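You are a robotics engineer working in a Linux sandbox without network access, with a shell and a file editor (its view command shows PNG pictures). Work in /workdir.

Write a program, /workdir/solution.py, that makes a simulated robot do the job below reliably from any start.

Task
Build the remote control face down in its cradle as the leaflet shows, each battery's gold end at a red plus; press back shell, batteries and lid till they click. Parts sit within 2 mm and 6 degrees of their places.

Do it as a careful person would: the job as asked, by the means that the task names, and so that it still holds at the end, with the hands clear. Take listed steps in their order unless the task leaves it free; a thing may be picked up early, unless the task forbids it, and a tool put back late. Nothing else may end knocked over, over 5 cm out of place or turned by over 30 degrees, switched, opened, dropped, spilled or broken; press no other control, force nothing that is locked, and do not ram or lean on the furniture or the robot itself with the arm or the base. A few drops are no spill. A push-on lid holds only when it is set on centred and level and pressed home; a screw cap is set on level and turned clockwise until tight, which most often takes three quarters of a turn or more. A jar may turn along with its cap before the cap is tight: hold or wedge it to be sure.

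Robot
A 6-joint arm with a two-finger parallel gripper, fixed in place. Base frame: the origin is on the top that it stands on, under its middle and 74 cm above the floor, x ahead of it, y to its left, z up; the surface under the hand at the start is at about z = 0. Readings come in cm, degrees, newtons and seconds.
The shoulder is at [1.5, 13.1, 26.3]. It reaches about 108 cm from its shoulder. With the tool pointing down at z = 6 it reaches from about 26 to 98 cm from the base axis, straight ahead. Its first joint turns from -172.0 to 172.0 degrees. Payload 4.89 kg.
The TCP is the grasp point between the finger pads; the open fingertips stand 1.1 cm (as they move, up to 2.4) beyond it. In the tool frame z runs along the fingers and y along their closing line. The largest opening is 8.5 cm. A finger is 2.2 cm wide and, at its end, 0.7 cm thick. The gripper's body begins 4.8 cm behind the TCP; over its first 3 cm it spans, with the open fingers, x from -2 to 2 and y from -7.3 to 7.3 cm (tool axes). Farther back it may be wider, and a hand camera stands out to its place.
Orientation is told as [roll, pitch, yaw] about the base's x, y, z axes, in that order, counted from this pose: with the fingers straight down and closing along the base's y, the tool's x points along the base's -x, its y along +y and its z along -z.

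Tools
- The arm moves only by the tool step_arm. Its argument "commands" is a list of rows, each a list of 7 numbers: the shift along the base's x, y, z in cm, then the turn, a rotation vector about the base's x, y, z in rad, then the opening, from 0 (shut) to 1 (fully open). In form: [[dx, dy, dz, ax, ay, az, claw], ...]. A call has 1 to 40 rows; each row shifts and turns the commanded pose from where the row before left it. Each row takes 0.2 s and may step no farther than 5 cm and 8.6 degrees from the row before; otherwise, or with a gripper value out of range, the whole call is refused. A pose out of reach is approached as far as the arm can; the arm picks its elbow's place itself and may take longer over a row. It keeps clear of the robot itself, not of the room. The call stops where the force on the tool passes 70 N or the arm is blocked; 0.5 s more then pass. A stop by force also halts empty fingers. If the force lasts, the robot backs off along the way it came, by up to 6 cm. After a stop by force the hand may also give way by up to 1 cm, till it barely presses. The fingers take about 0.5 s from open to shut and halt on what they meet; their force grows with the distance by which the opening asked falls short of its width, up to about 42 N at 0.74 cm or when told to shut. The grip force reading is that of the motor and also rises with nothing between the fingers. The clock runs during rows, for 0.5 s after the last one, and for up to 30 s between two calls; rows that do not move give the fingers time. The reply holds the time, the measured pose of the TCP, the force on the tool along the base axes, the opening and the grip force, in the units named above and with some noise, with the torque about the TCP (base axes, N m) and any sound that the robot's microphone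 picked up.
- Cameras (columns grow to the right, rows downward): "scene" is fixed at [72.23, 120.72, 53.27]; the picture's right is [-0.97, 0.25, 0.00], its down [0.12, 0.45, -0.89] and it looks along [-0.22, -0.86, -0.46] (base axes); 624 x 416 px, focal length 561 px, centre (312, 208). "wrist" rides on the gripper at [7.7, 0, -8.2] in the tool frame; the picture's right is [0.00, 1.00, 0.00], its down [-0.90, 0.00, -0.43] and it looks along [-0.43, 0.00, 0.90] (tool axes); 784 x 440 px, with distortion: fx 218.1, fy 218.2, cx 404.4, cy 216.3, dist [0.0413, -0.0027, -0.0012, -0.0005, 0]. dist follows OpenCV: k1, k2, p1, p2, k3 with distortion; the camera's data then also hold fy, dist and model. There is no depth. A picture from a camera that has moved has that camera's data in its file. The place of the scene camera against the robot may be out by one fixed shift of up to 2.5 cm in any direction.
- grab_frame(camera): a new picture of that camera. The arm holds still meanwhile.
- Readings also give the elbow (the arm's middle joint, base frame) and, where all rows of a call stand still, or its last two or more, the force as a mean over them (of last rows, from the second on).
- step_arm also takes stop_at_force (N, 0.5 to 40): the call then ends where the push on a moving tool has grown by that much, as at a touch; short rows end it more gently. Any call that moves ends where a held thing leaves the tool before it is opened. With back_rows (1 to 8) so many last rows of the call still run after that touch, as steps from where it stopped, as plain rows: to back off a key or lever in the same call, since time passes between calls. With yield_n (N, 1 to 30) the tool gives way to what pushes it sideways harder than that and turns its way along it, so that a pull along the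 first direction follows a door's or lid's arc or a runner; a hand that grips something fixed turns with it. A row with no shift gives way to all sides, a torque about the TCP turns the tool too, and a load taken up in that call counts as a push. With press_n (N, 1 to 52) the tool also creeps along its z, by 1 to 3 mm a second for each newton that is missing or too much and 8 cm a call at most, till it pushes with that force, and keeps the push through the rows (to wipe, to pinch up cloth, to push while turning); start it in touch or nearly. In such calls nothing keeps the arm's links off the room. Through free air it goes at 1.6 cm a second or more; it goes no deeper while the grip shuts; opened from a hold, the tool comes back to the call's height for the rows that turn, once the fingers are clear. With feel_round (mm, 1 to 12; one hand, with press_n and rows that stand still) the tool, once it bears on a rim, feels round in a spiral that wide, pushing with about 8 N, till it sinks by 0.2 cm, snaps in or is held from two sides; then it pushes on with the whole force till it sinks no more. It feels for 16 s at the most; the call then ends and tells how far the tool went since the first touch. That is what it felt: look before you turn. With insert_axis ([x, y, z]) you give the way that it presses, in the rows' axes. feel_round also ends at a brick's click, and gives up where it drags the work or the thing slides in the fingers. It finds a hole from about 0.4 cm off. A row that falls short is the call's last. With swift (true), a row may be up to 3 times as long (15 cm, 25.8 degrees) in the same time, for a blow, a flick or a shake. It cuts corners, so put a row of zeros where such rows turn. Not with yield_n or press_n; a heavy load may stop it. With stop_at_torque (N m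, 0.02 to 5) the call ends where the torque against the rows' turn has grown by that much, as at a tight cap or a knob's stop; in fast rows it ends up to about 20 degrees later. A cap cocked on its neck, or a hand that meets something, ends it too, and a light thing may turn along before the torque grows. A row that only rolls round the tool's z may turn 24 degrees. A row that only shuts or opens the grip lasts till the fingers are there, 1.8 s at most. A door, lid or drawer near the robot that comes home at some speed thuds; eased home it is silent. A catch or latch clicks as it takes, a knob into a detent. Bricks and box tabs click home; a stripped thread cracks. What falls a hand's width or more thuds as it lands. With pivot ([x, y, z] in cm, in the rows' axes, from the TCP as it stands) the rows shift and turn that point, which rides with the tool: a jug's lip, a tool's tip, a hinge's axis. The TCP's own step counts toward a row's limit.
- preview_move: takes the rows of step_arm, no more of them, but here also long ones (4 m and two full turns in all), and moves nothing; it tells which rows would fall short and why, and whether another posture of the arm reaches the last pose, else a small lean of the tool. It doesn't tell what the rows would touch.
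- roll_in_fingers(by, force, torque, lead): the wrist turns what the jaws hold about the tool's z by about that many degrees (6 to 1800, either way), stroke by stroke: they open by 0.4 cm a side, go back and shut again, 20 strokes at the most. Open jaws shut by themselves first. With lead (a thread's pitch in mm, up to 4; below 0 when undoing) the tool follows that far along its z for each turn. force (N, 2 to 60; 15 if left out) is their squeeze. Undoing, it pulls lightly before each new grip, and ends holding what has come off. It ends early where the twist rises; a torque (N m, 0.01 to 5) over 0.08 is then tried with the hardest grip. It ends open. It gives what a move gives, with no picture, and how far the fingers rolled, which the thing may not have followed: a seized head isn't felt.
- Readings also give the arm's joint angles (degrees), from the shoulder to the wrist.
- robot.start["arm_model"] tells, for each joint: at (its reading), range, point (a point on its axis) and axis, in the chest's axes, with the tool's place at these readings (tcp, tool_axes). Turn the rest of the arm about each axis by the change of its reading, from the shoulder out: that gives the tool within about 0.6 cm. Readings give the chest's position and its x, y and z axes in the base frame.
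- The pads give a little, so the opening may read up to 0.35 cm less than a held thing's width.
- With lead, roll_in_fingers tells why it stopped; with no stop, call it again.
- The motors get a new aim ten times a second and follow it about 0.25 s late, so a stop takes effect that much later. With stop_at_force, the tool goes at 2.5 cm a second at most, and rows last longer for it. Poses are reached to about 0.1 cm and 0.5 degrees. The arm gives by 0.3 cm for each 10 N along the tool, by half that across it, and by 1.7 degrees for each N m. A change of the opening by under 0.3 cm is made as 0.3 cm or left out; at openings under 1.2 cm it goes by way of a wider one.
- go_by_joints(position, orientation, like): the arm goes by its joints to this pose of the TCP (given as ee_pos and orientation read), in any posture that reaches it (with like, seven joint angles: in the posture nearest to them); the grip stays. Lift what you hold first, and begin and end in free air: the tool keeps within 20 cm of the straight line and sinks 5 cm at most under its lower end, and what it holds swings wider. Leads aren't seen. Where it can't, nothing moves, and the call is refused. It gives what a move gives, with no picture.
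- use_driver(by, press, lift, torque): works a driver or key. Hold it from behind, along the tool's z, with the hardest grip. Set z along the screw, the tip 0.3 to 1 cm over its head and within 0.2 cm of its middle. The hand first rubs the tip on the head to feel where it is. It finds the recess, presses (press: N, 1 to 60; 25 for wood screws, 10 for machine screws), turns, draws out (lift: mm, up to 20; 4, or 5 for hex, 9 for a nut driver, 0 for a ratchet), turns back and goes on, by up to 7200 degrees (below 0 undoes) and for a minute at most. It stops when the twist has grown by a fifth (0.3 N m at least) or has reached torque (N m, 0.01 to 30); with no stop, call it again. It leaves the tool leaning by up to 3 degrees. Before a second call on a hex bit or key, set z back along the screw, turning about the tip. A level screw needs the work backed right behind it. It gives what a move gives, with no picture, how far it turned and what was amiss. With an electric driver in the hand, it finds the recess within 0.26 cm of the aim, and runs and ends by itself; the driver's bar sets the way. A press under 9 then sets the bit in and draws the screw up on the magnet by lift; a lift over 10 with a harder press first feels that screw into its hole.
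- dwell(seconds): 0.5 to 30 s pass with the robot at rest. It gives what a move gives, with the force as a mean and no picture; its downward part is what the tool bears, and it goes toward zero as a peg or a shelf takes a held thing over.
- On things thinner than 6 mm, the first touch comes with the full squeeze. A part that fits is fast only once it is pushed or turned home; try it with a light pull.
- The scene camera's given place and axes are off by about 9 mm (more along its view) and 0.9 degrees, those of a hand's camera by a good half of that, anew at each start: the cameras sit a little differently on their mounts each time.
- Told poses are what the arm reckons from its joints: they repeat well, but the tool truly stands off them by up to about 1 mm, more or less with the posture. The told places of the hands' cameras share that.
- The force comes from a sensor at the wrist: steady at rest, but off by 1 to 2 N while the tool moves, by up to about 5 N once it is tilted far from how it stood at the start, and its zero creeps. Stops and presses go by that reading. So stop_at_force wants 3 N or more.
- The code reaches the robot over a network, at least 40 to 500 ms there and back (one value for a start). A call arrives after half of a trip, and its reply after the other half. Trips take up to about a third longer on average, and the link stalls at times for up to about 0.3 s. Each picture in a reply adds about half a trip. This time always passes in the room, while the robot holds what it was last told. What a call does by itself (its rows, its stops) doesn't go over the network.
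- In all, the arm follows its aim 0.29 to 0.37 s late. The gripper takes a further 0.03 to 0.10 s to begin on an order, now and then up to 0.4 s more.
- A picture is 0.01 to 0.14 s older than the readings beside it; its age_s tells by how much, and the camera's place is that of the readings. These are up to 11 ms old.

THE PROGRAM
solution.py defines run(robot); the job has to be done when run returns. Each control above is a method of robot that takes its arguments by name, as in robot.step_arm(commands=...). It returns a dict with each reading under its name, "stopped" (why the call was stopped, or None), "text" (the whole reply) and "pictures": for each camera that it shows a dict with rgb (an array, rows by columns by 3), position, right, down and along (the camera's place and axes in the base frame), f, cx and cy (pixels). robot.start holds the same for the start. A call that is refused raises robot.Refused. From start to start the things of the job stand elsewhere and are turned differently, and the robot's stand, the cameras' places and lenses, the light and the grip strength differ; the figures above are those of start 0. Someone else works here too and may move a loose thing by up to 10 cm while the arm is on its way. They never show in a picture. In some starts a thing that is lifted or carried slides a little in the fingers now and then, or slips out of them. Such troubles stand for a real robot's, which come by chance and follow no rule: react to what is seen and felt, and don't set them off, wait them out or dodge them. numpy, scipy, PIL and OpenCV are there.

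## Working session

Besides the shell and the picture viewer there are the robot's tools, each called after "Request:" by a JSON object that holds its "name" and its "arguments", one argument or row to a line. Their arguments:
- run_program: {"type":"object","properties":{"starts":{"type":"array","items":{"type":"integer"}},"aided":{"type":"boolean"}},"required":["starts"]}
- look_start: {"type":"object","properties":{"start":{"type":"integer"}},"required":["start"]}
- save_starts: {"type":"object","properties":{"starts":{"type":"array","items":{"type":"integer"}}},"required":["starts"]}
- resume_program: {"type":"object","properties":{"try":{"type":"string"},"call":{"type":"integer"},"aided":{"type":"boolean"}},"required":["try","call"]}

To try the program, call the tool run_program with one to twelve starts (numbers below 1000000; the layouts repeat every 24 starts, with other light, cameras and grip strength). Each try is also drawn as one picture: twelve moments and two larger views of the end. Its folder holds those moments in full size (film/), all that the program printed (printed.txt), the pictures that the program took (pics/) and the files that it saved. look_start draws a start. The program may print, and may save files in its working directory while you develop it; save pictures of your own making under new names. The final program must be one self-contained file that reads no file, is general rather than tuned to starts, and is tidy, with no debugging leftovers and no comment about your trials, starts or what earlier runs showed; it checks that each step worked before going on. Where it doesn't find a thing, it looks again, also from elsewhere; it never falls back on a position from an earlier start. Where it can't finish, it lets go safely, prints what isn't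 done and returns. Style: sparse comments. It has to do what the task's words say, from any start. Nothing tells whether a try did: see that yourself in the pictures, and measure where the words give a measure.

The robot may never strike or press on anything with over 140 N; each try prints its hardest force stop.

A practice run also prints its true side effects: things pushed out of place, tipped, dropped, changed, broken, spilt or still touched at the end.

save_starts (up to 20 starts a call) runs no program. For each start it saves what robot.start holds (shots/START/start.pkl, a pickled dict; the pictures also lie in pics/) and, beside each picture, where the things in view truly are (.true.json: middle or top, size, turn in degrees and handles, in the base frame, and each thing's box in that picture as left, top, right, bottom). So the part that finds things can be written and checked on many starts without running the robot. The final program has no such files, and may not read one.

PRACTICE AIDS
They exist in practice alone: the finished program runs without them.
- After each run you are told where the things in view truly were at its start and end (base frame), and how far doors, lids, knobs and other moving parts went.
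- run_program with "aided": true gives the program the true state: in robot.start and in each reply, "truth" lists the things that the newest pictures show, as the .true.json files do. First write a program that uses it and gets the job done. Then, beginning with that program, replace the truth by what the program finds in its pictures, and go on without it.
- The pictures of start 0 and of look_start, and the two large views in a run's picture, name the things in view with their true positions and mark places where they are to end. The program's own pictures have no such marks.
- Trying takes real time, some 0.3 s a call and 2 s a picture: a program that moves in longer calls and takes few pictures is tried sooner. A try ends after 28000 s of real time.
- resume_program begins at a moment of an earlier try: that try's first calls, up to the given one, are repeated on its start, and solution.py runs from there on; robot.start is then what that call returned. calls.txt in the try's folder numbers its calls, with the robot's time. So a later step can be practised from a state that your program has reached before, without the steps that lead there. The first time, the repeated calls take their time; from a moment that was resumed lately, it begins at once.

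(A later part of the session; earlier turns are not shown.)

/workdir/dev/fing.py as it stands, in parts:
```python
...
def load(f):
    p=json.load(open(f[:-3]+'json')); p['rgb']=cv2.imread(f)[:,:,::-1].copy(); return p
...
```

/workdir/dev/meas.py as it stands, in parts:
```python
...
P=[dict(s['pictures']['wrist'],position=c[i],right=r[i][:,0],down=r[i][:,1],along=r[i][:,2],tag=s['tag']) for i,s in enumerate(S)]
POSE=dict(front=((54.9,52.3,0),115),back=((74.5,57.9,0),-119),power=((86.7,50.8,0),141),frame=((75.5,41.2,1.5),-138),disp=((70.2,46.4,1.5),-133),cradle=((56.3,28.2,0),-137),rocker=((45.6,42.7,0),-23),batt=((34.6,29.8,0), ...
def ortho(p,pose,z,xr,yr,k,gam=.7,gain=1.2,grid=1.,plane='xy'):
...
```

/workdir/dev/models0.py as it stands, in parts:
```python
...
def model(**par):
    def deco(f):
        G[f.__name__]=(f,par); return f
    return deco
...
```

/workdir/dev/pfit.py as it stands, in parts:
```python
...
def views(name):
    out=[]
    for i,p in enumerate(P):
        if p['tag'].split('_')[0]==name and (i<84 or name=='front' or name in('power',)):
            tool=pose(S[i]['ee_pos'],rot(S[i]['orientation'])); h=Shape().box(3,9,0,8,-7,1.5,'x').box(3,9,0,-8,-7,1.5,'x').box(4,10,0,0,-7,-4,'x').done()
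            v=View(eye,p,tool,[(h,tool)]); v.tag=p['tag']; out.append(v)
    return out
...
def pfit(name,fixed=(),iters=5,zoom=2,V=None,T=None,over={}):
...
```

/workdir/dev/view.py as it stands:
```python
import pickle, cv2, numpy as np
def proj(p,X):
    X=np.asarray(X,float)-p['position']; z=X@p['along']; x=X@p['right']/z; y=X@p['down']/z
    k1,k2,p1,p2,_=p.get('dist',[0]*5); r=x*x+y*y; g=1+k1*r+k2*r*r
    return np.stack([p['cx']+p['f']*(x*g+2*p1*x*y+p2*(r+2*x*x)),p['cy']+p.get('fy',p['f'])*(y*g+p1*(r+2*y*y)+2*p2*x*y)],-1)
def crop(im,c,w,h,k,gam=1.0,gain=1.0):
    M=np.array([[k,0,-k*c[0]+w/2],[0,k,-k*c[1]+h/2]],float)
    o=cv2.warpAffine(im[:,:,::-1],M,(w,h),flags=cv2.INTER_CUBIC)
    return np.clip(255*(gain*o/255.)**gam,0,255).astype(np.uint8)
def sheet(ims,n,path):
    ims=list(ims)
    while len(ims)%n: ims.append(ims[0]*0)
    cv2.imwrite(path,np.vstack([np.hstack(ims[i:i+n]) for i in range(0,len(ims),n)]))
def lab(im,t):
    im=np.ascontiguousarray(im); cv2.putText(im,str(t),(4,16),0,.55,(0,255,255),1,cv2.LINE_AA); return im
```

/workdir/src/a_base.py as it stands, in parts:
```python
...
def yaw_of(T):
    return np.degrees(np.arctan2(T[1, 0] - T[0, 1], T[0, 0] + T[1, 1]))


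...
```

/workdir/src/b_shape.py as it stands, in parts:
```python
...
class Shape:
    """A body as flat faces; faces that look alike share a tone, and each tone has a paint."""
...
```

View /workdir/tmp/a.png

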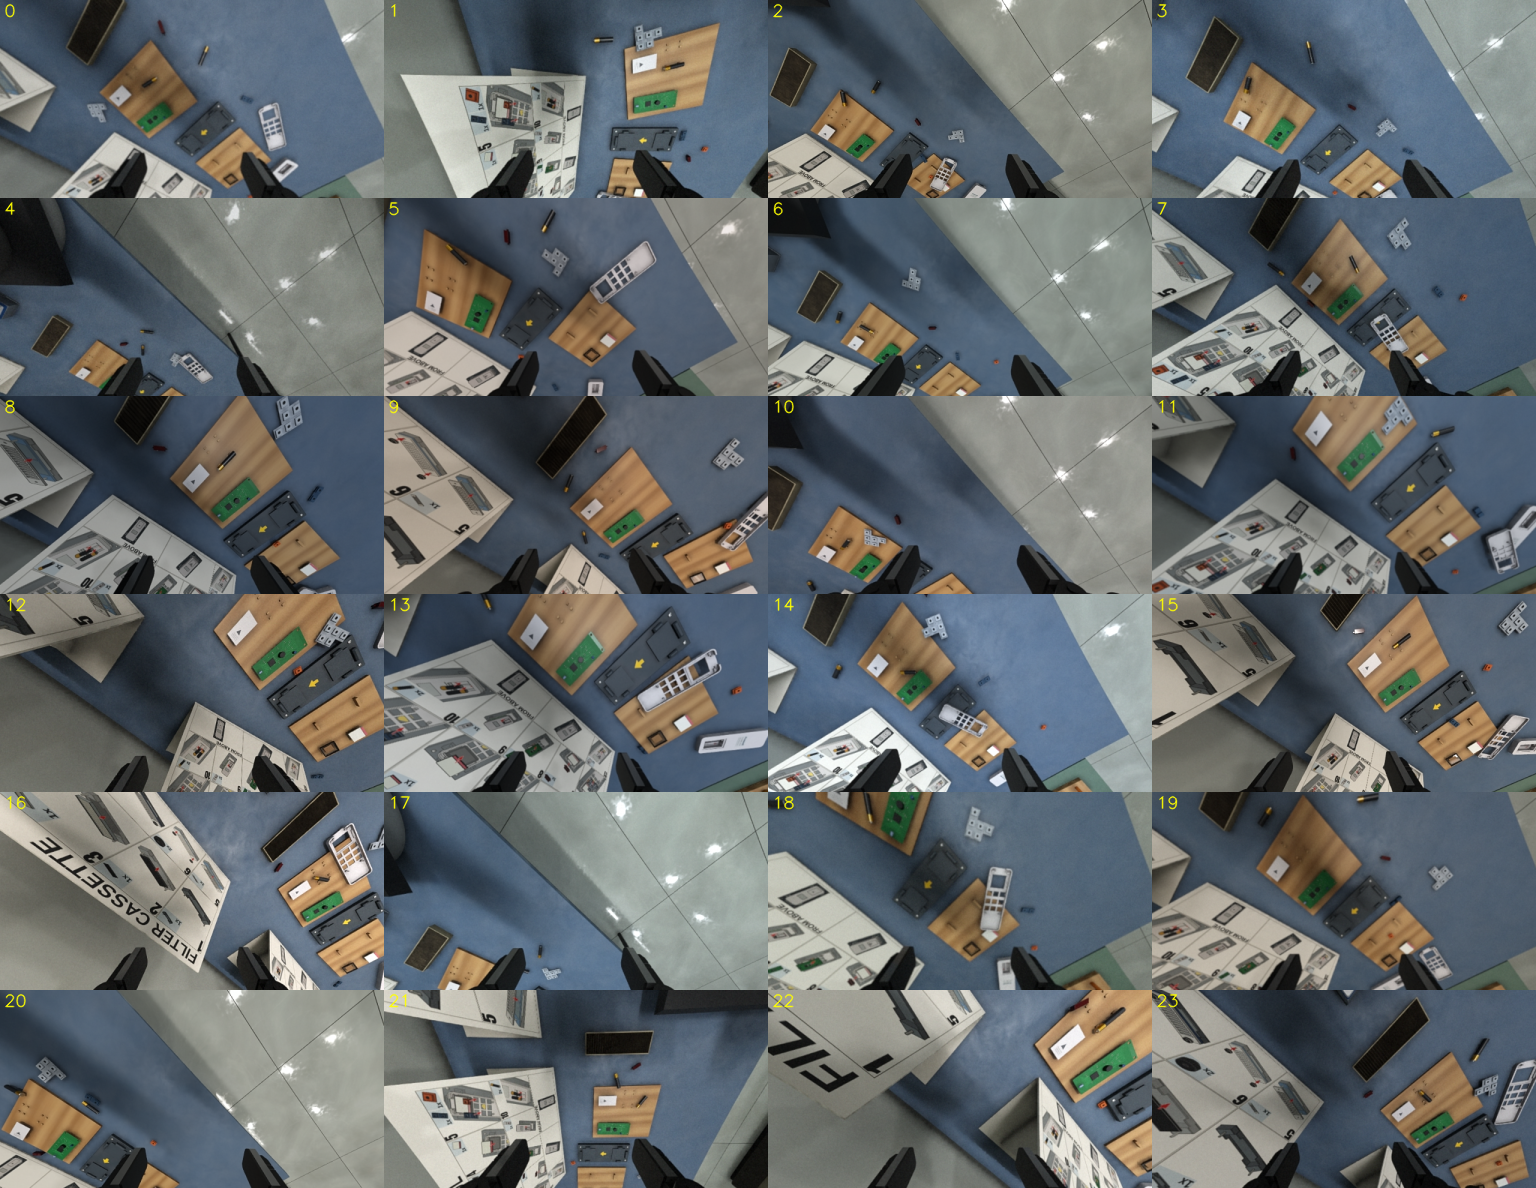

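```bash
cd /workdir/dev; export OMP_NUM_THREADS=1 OPENBLAS_NUM_THREADS=1; python -c "
from meas import *
ims=[]
for i in (62,63,69,75):
    ims.append(ortho(P[i],((44.7,14.8,0),-142),.8,(-10.5,10.5),(-11,11),24))
for i in (10,17,21,23):
    ims.append(ortho(P[i],((67.9,41.4,0),-135),.8,(-10.5,10.5),(-11,11),24))
sheet(ims,4,'../tmp/a.png')
"
```

```text
(no output)
```

View /workdir/tmp/a.png

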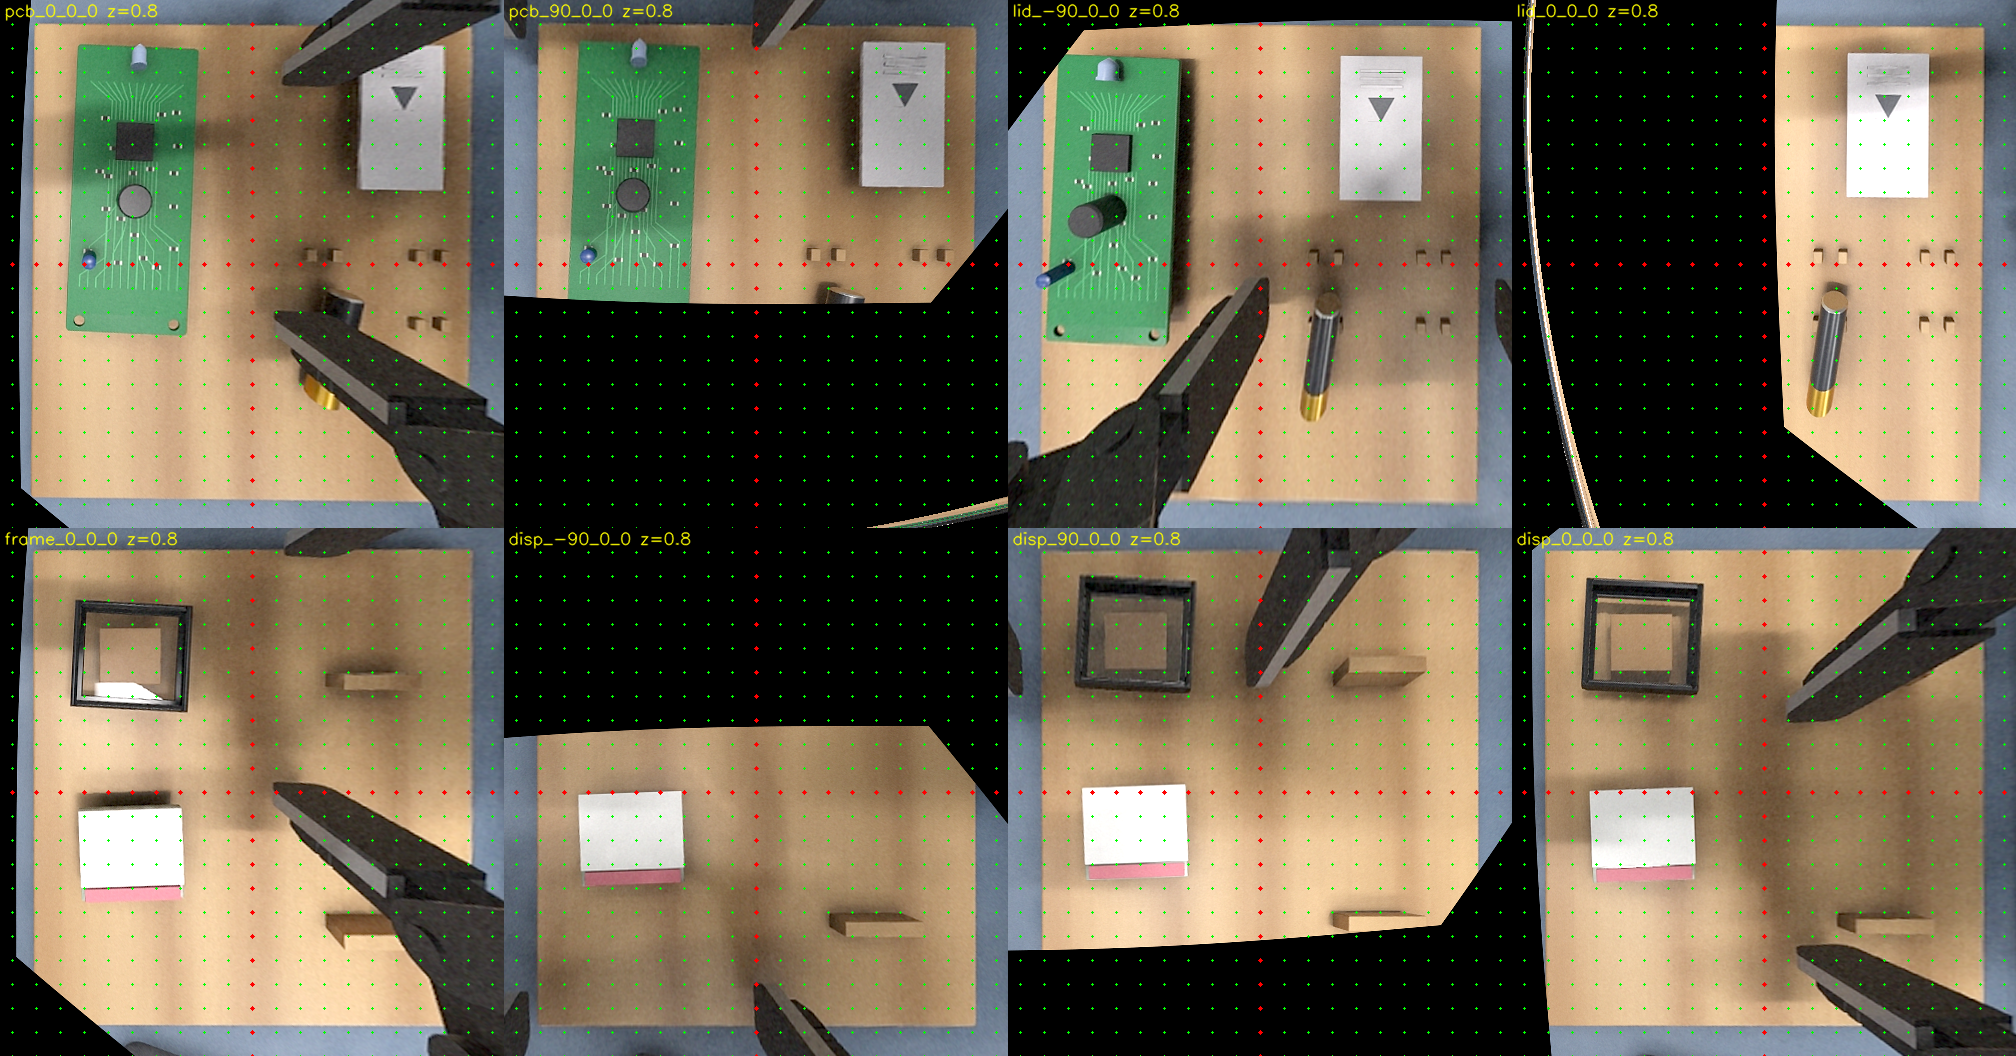

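```bash
cd /workdir/dev; export OMP_NUM_THREADS=1 OPENBLAS_NUM_THREADS=1; python -c "
from view import *
S=pickle.load(open('../runs/004_start0/shots.pkl','rb'))
print([(i,s['tag']) for i,s in enumerate(S)])
ims=[lab(cv2.resize(s['pictures']['wrist']['rgb'][:,:,::-1].copy(),None,fx=.5,fy=.5,interpolation=cv2.INTER_AREA),i) for i,s in enumerate(S) if 'wrist' in s['pictures']]
sheet(ims[:20],4,'../tmp/a.png')
"
```

```text
[(0, 'far'), (1, 'leaf-15_20'), (2, 'leaf-5_20'), (3, 'leaf5_20'), (4, 'leaf15_20'), (5, 'leaf15_12'), (6, 'leaf5_12'), (7, 'leaf-5_12'), (8, 'leaf-15_12'), (9, 'leaf-15_5'), (10, 'leaf-5_5'), (11, 'leaf5_5')]
```

View /workdir/tmp/a.png

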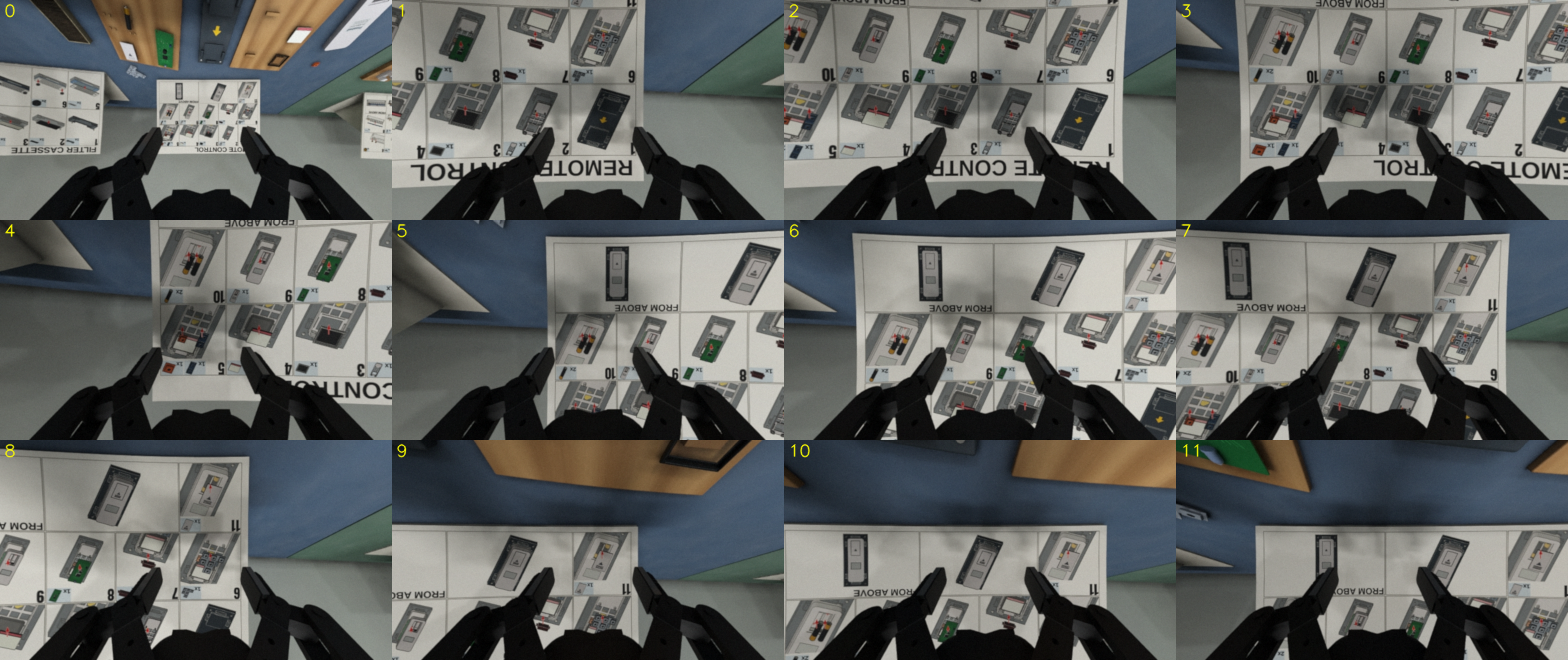

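```bash
cd /workdir/dev; export OMP_NUM_THREADS=1 OPENBLAS_NUM_THREADS=1; python -c "
from view import *
S=pickle.load(open('../runs/004_start0/shots.pkl','rb'))
g=lambda i,c:crop(S[i]['pictures']['wrist']['rgb'],c,520,620,4,.8,1.3)[::-1,::-1]
sheet([g(8,(420,105)),g(8,(228,105)),g(6,(292,105)),g(6,(205,235))],4,'../tmp/a.png')
"
```

```text
(no output)
```

View /workdir/tmp/a.png

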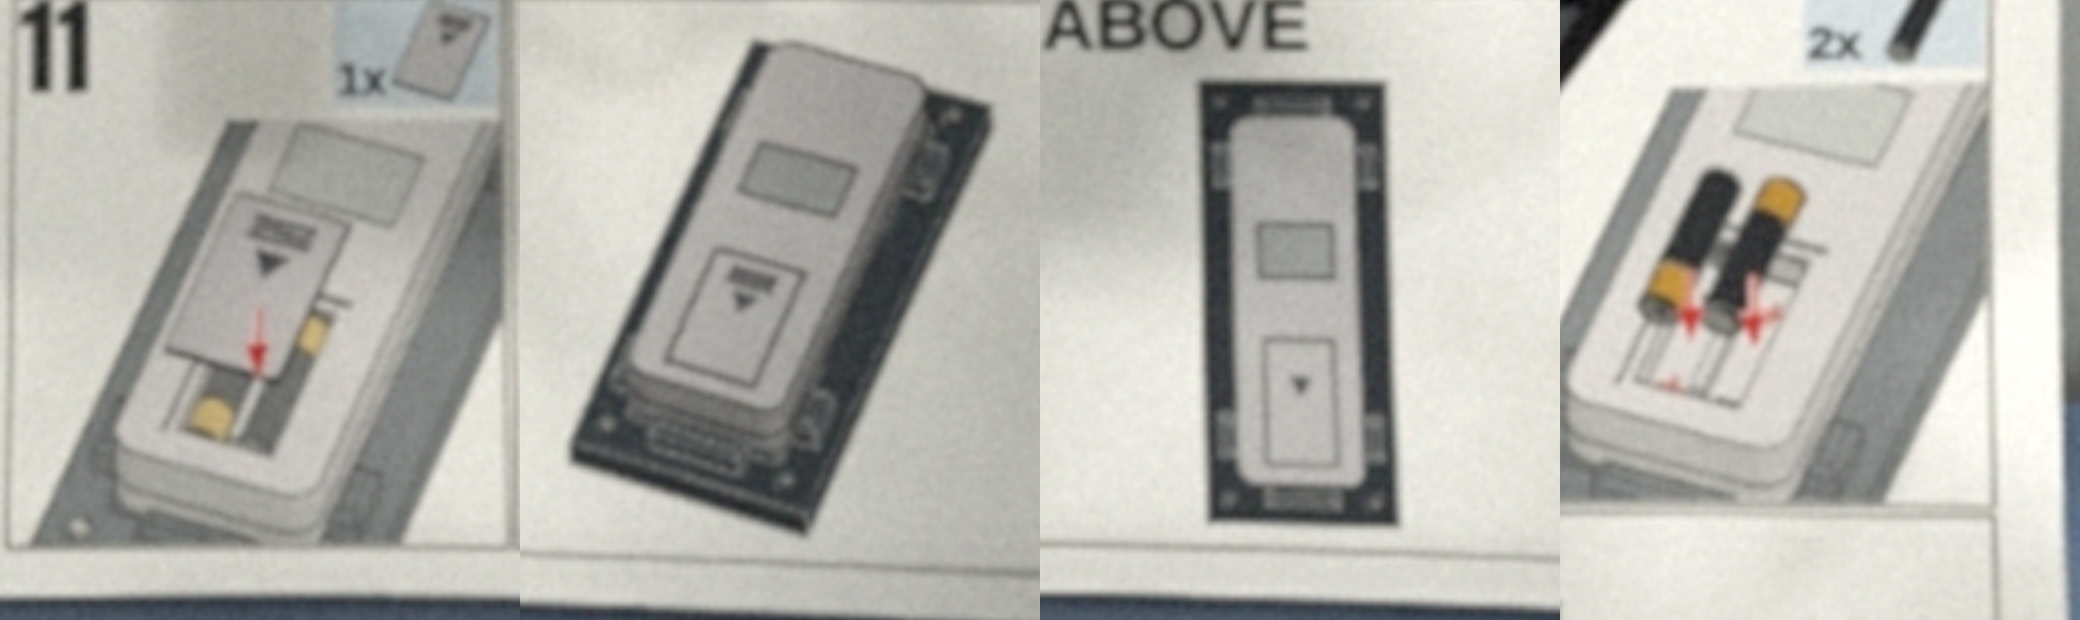

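```bash
cd /workdir/dev; export OMP_NUM_THREADS=1 OPENBLAS_NUM_THREADS=1; python -c "
from meas import *
import glob,json
ims=[]
ir=((29.163,19.966,0),18.7)
for i,z in ((57,1.18),(59,1.18),(60,1.18),(57,.6)):
    ims.append(ortho(P[i],ir,z,(-2,2),(-1.5,1.5),120,gain=2.2,grid=.5))
for i,z in ((58,-.39),(61,.39),(58,.39),(61,-.39)):
    ims.append(ortho(P[i],ir,z,(-2,2),(-1,2),120,gain=2.2,grid=.5,plane='xz'))
ims.append(ortho(P[1],((74.59,57.79,0),-118.96),1.6,(-6,6),(-3,6),40,gain=1.))
ims.append(ortho(P[63],((44.7,14.8,0),-142),1.2,(1,9),(-4,2),60,gain=1.))
ims.append(ortho(P[75],((44.7,14.8,0),-142),1.2,(1,9),(-4,2),60,gain=1.))
ims.append(ortho(P[69],((44.7,14.8,0),-142),1.2,(1,9),(-4,2),60,gain=1.))
sheet(ims,4,'../tmp/a.png')
s=pickle.load(open('../shots/0/start.pkl','rb'))
for S in (0,1,7):
  for f in glob.glob(f'../shots/{S}/pics/*.true.json')[:1]:
    print([t for t in json.load(open(f))['things'] if 'board' in t['name'] and 'circ' not in t['name'] or 'leaf' in t['name'] or 'filter' in t['name']])
"
```

```text
[{'name': 'parts board', 'centre': [44.7, 14.8, 0.8], 'size': [18.4, 20.0, 1.6], 'yaw': -142.0, 'tilt': 0, 'foot_top_z': [0.0, 1.6], 'box': [244, 64, 409, 231]}, {'name': 'clogged filter', 'centre': [29.3, 5.4, 0.8], 'size': [16.8, 5.0, 1.6], 'yaw': -45.0, 'tilt': 0, 'foot_top_z': [0.0, 1.6], 'box': [185, -18, 295, 111]}, {'name': 'parts board', 'centre': [67.9, 41.4, 0.8], 'size': [18.4, 20.0, 1.6], 'yaw': -135.0, 'tilt': 0, 'foot_top_z': [0.0, 1.6], 'box': [406, 211, 533, 315]}, {'name': 'remote control leaflet', 'centre': [76.6, 12.1, 13.3], 'size': [42.0, 19.3, 26.5], 'yaw': -129.0, 'tilt': 0, 'foot_top_z': [0.0, 26.5], 'box': [56, 220, 434, 455]}]
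[{'name': 'remote control leaflet', 'centre': [52.1, -47.7, 13.3], 'size': [42.0, 19.3, 26.5], 'yaw': 175.0, 'tilt': 0, 'foot_top_z': [0.0, 26.5], 'box': [102, 108, 417, 441]}, {'name': 'parts board', 'centre': [33.1, -15.6, 0.8], 'size': [18.4, 20.0, 1.6], 'yaw': -168.0, 'tilt': 0, 'foot_top_z': [0.0, 1.6], 'box': [478, 38, 640, 200]}, {'name': 'clogged filter', 'centre': [14.5, -16.9, 0.8], 'size': [16.8, 5.0, 1.6], 'yaw': -90.0, 'tilt': 0, 'foot_top_z': [0.0, 1.6], 'box': [508, -19, 656, -9]}]
[{'name': 'parts board', 'centre': [40.4, 8.0, 0.8], 'size': [18.4, 20.0, 1.6], 'yaw': -135.0, 'tilt': 0, 'foot_top_z': [0.0, 1.6], 'box': [310, 33, 474, 212]}, {'name': 'remote control leaflet', 'centre': [63.7, -3.6, 13.3], 'size': [42.0, 19.3, 26.5], 'yaw': -140.0, 'tilt': 0, 'foot_top_z': [0.0, 26.5], 'box': [-14, 138, 436, 436]}, {'name': 'clogged filter', 'centre': [25.7, -5.2, 0.8], 'size': [16.8, 5.0, 1.6], 'yaw': -45.0, 'tilt': 0, 'foot_top_z': [0.0, 1.6], 'box': [237, -15, 343, 90]}, {'name': 'parts board', 'centre': [64.1, 31.7, 0.8], 'size': [18.4, 20.0, 1.6], 'yaw': -135.0, 'tilt': 0, 'foot_top_z': [0.0, 1.6], 'box': [442, 194, 572, 289]}]
```

View /workdir/tmp/a.png

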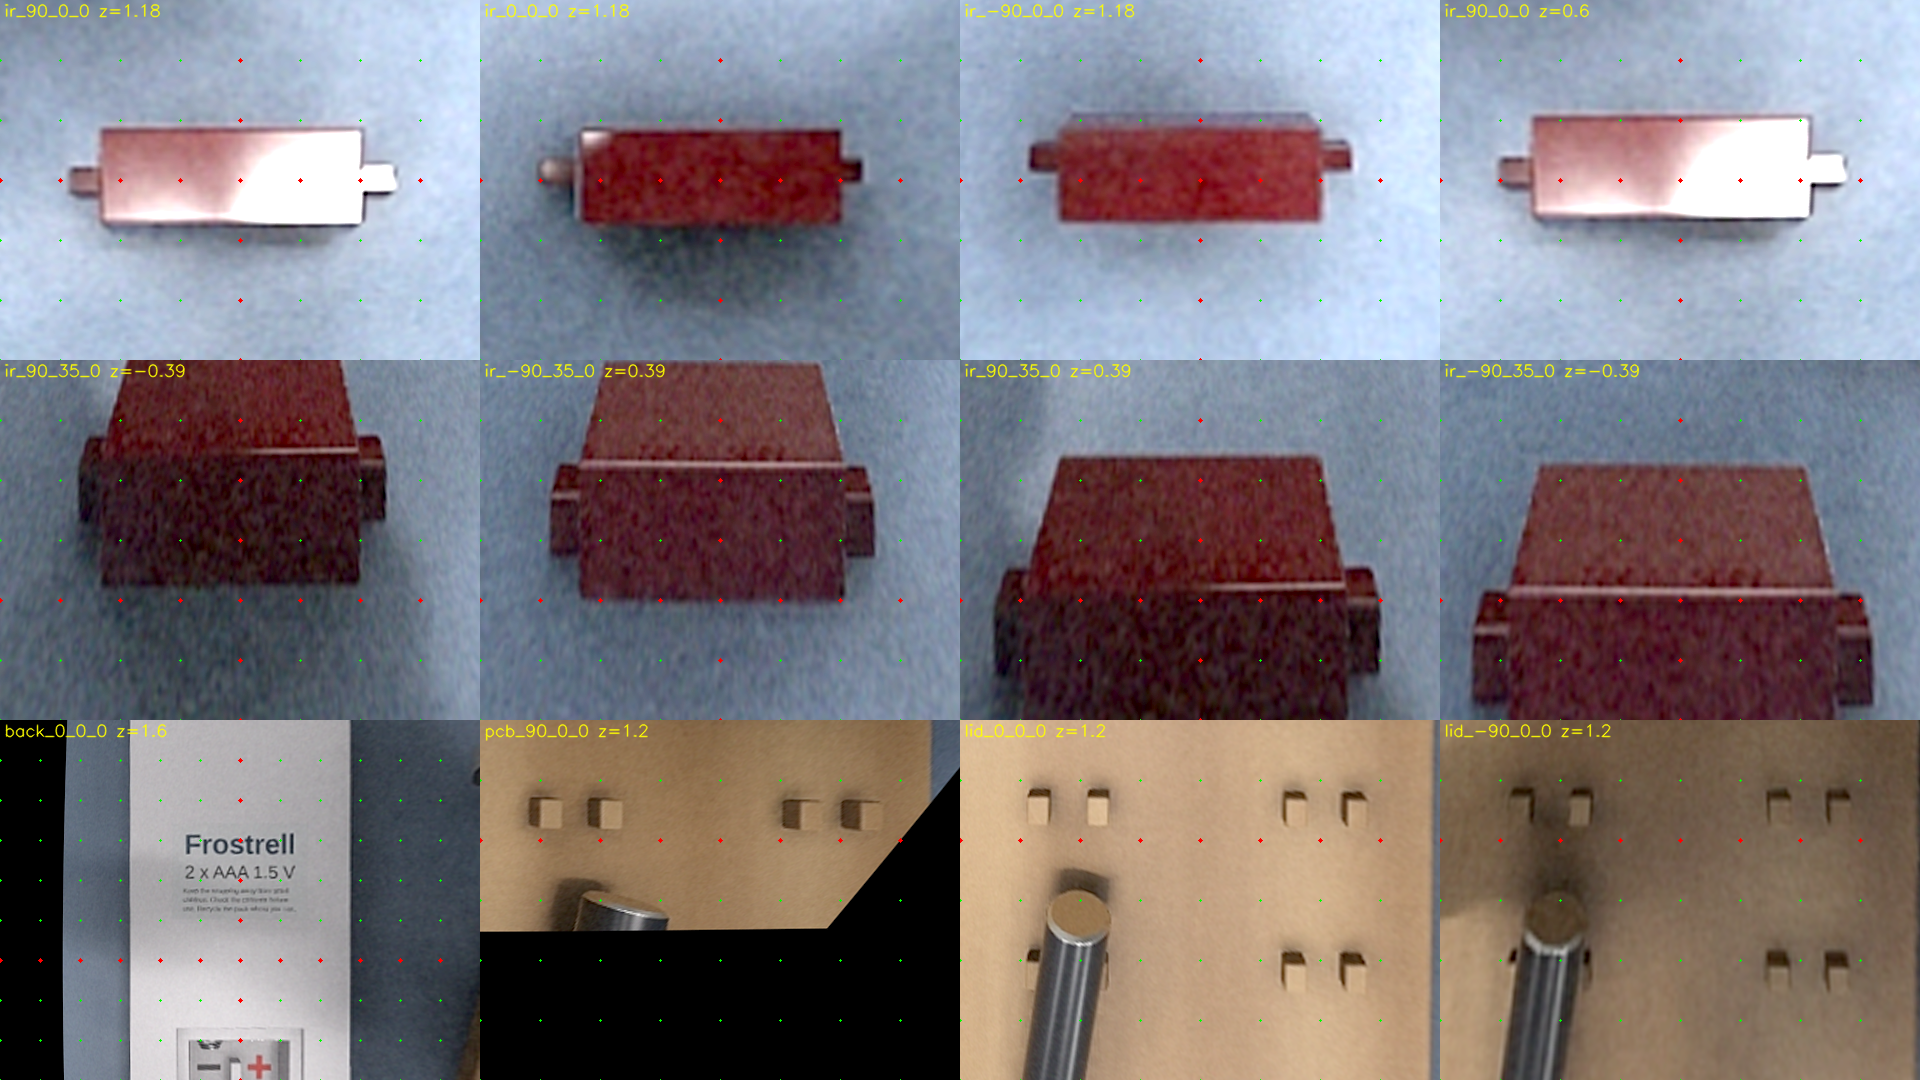

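```bash
cd /workdir/dev; export OMP_NUM_THREADS=1 OPENBLAS_NUM_THREADS=1; cat > /tmp/fb.py <<'E'
import sys; sys.path.insert(0,'/workdir/dev')
from pfit import *
@model(W=18.4,L=20.,H=.8,x0=2.88,x1=7.13,dx=.49,y0=.48,y1=-2.3,w=.35,l=.4,h=1.2)
def boardA(p):
    s=Shape().box(p.W,p.L,0,0,0,p.H,'wood')
    for x in(p.x0,p.x1):
        for y in(p.y0,p.y1):
            for k in(-1,1): s.box(p.w,p.l,x+k*p.dx,y,p.H,p.h,'wood')
    return s
@model(W=18.4,L=20.,H=.8,x=4.6,y0=4.9,y1=-5.2,w=3.,l=.6,h=1.6)
def boardB(p):
    s=Shape().box(p.W,p.L,0,0,0,p.H,'wood')
    for y in(p.y0,p.y1): s.box(p.w,p.l,p.x,y,p.H,p.h,'wood')
    return s
POSE['boardA']=((44.7,14.8,0),-142); POSE['boardB']=((67.9,41.4,0),-135)
r=pfit('boardA',V=views('lid')[:6]+views('pcb')[:2],zoom=.8,iters=4)
r=pfit('boardB',V=views('disp')[:7],zoom=.8,iters=4)
POSE['ir']=((29.09,19.98,0),18.7)
r=pfit('ir',over=dict(W=2.18,L=.79,H=1.17,tw=2.88,tl=.22,t1=.57),fixed=('t0',))
ims=[]
for i in (9,42,44,46,48):
    n='power' if i==9 else 'rocker'; T=pickle.load(open(f'../tmp/par_{n}.pkl','rb'))[1]
    ims.append(ortho(P[i],(T[:3,3],yaw_of(T)),.6,(-1.3,1.3),(-2.4,2.4),130,gain=2 if i>9 else 1.2,grid=0))
sheet(ims,5,'../tmp/a.png')
E
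sed -i '1a import pickle\nfrom meas import ortho' /tmp/fb.py; time python /tmp/fb.py
```

```text
boardA [44.716 14.82  -0.104] -142.49 0.12 W=18.365 L=19.985 H=0.814 x0=2.817 x1=7.234 dx=0.508 y0=0.418 y1=-2.404 w=0.358 l=0.462 h=1.121 | off rms [0.011 0.023 0.01 ]
boardB [67.835 41.381 -0.086] -135.22 1.01 W=18.407 L=19.958 H=0.783 x=4.601 y0=4.839 y1=-5.275 w=2.992 l=0.591 h=1.640 | off rms [0.014 0.014 0.027]
ir [29.077 19.98   0.02 ] 18.86 0.34 W=2.190 L=0.777 H=1.133 tw=2.879 tl=0.214 t1=0.527 ty=0.047 | off rms [0.009 0.006 0.005]
real	0m11.486s
user	0m10.770s
sys	0m1.005s
```

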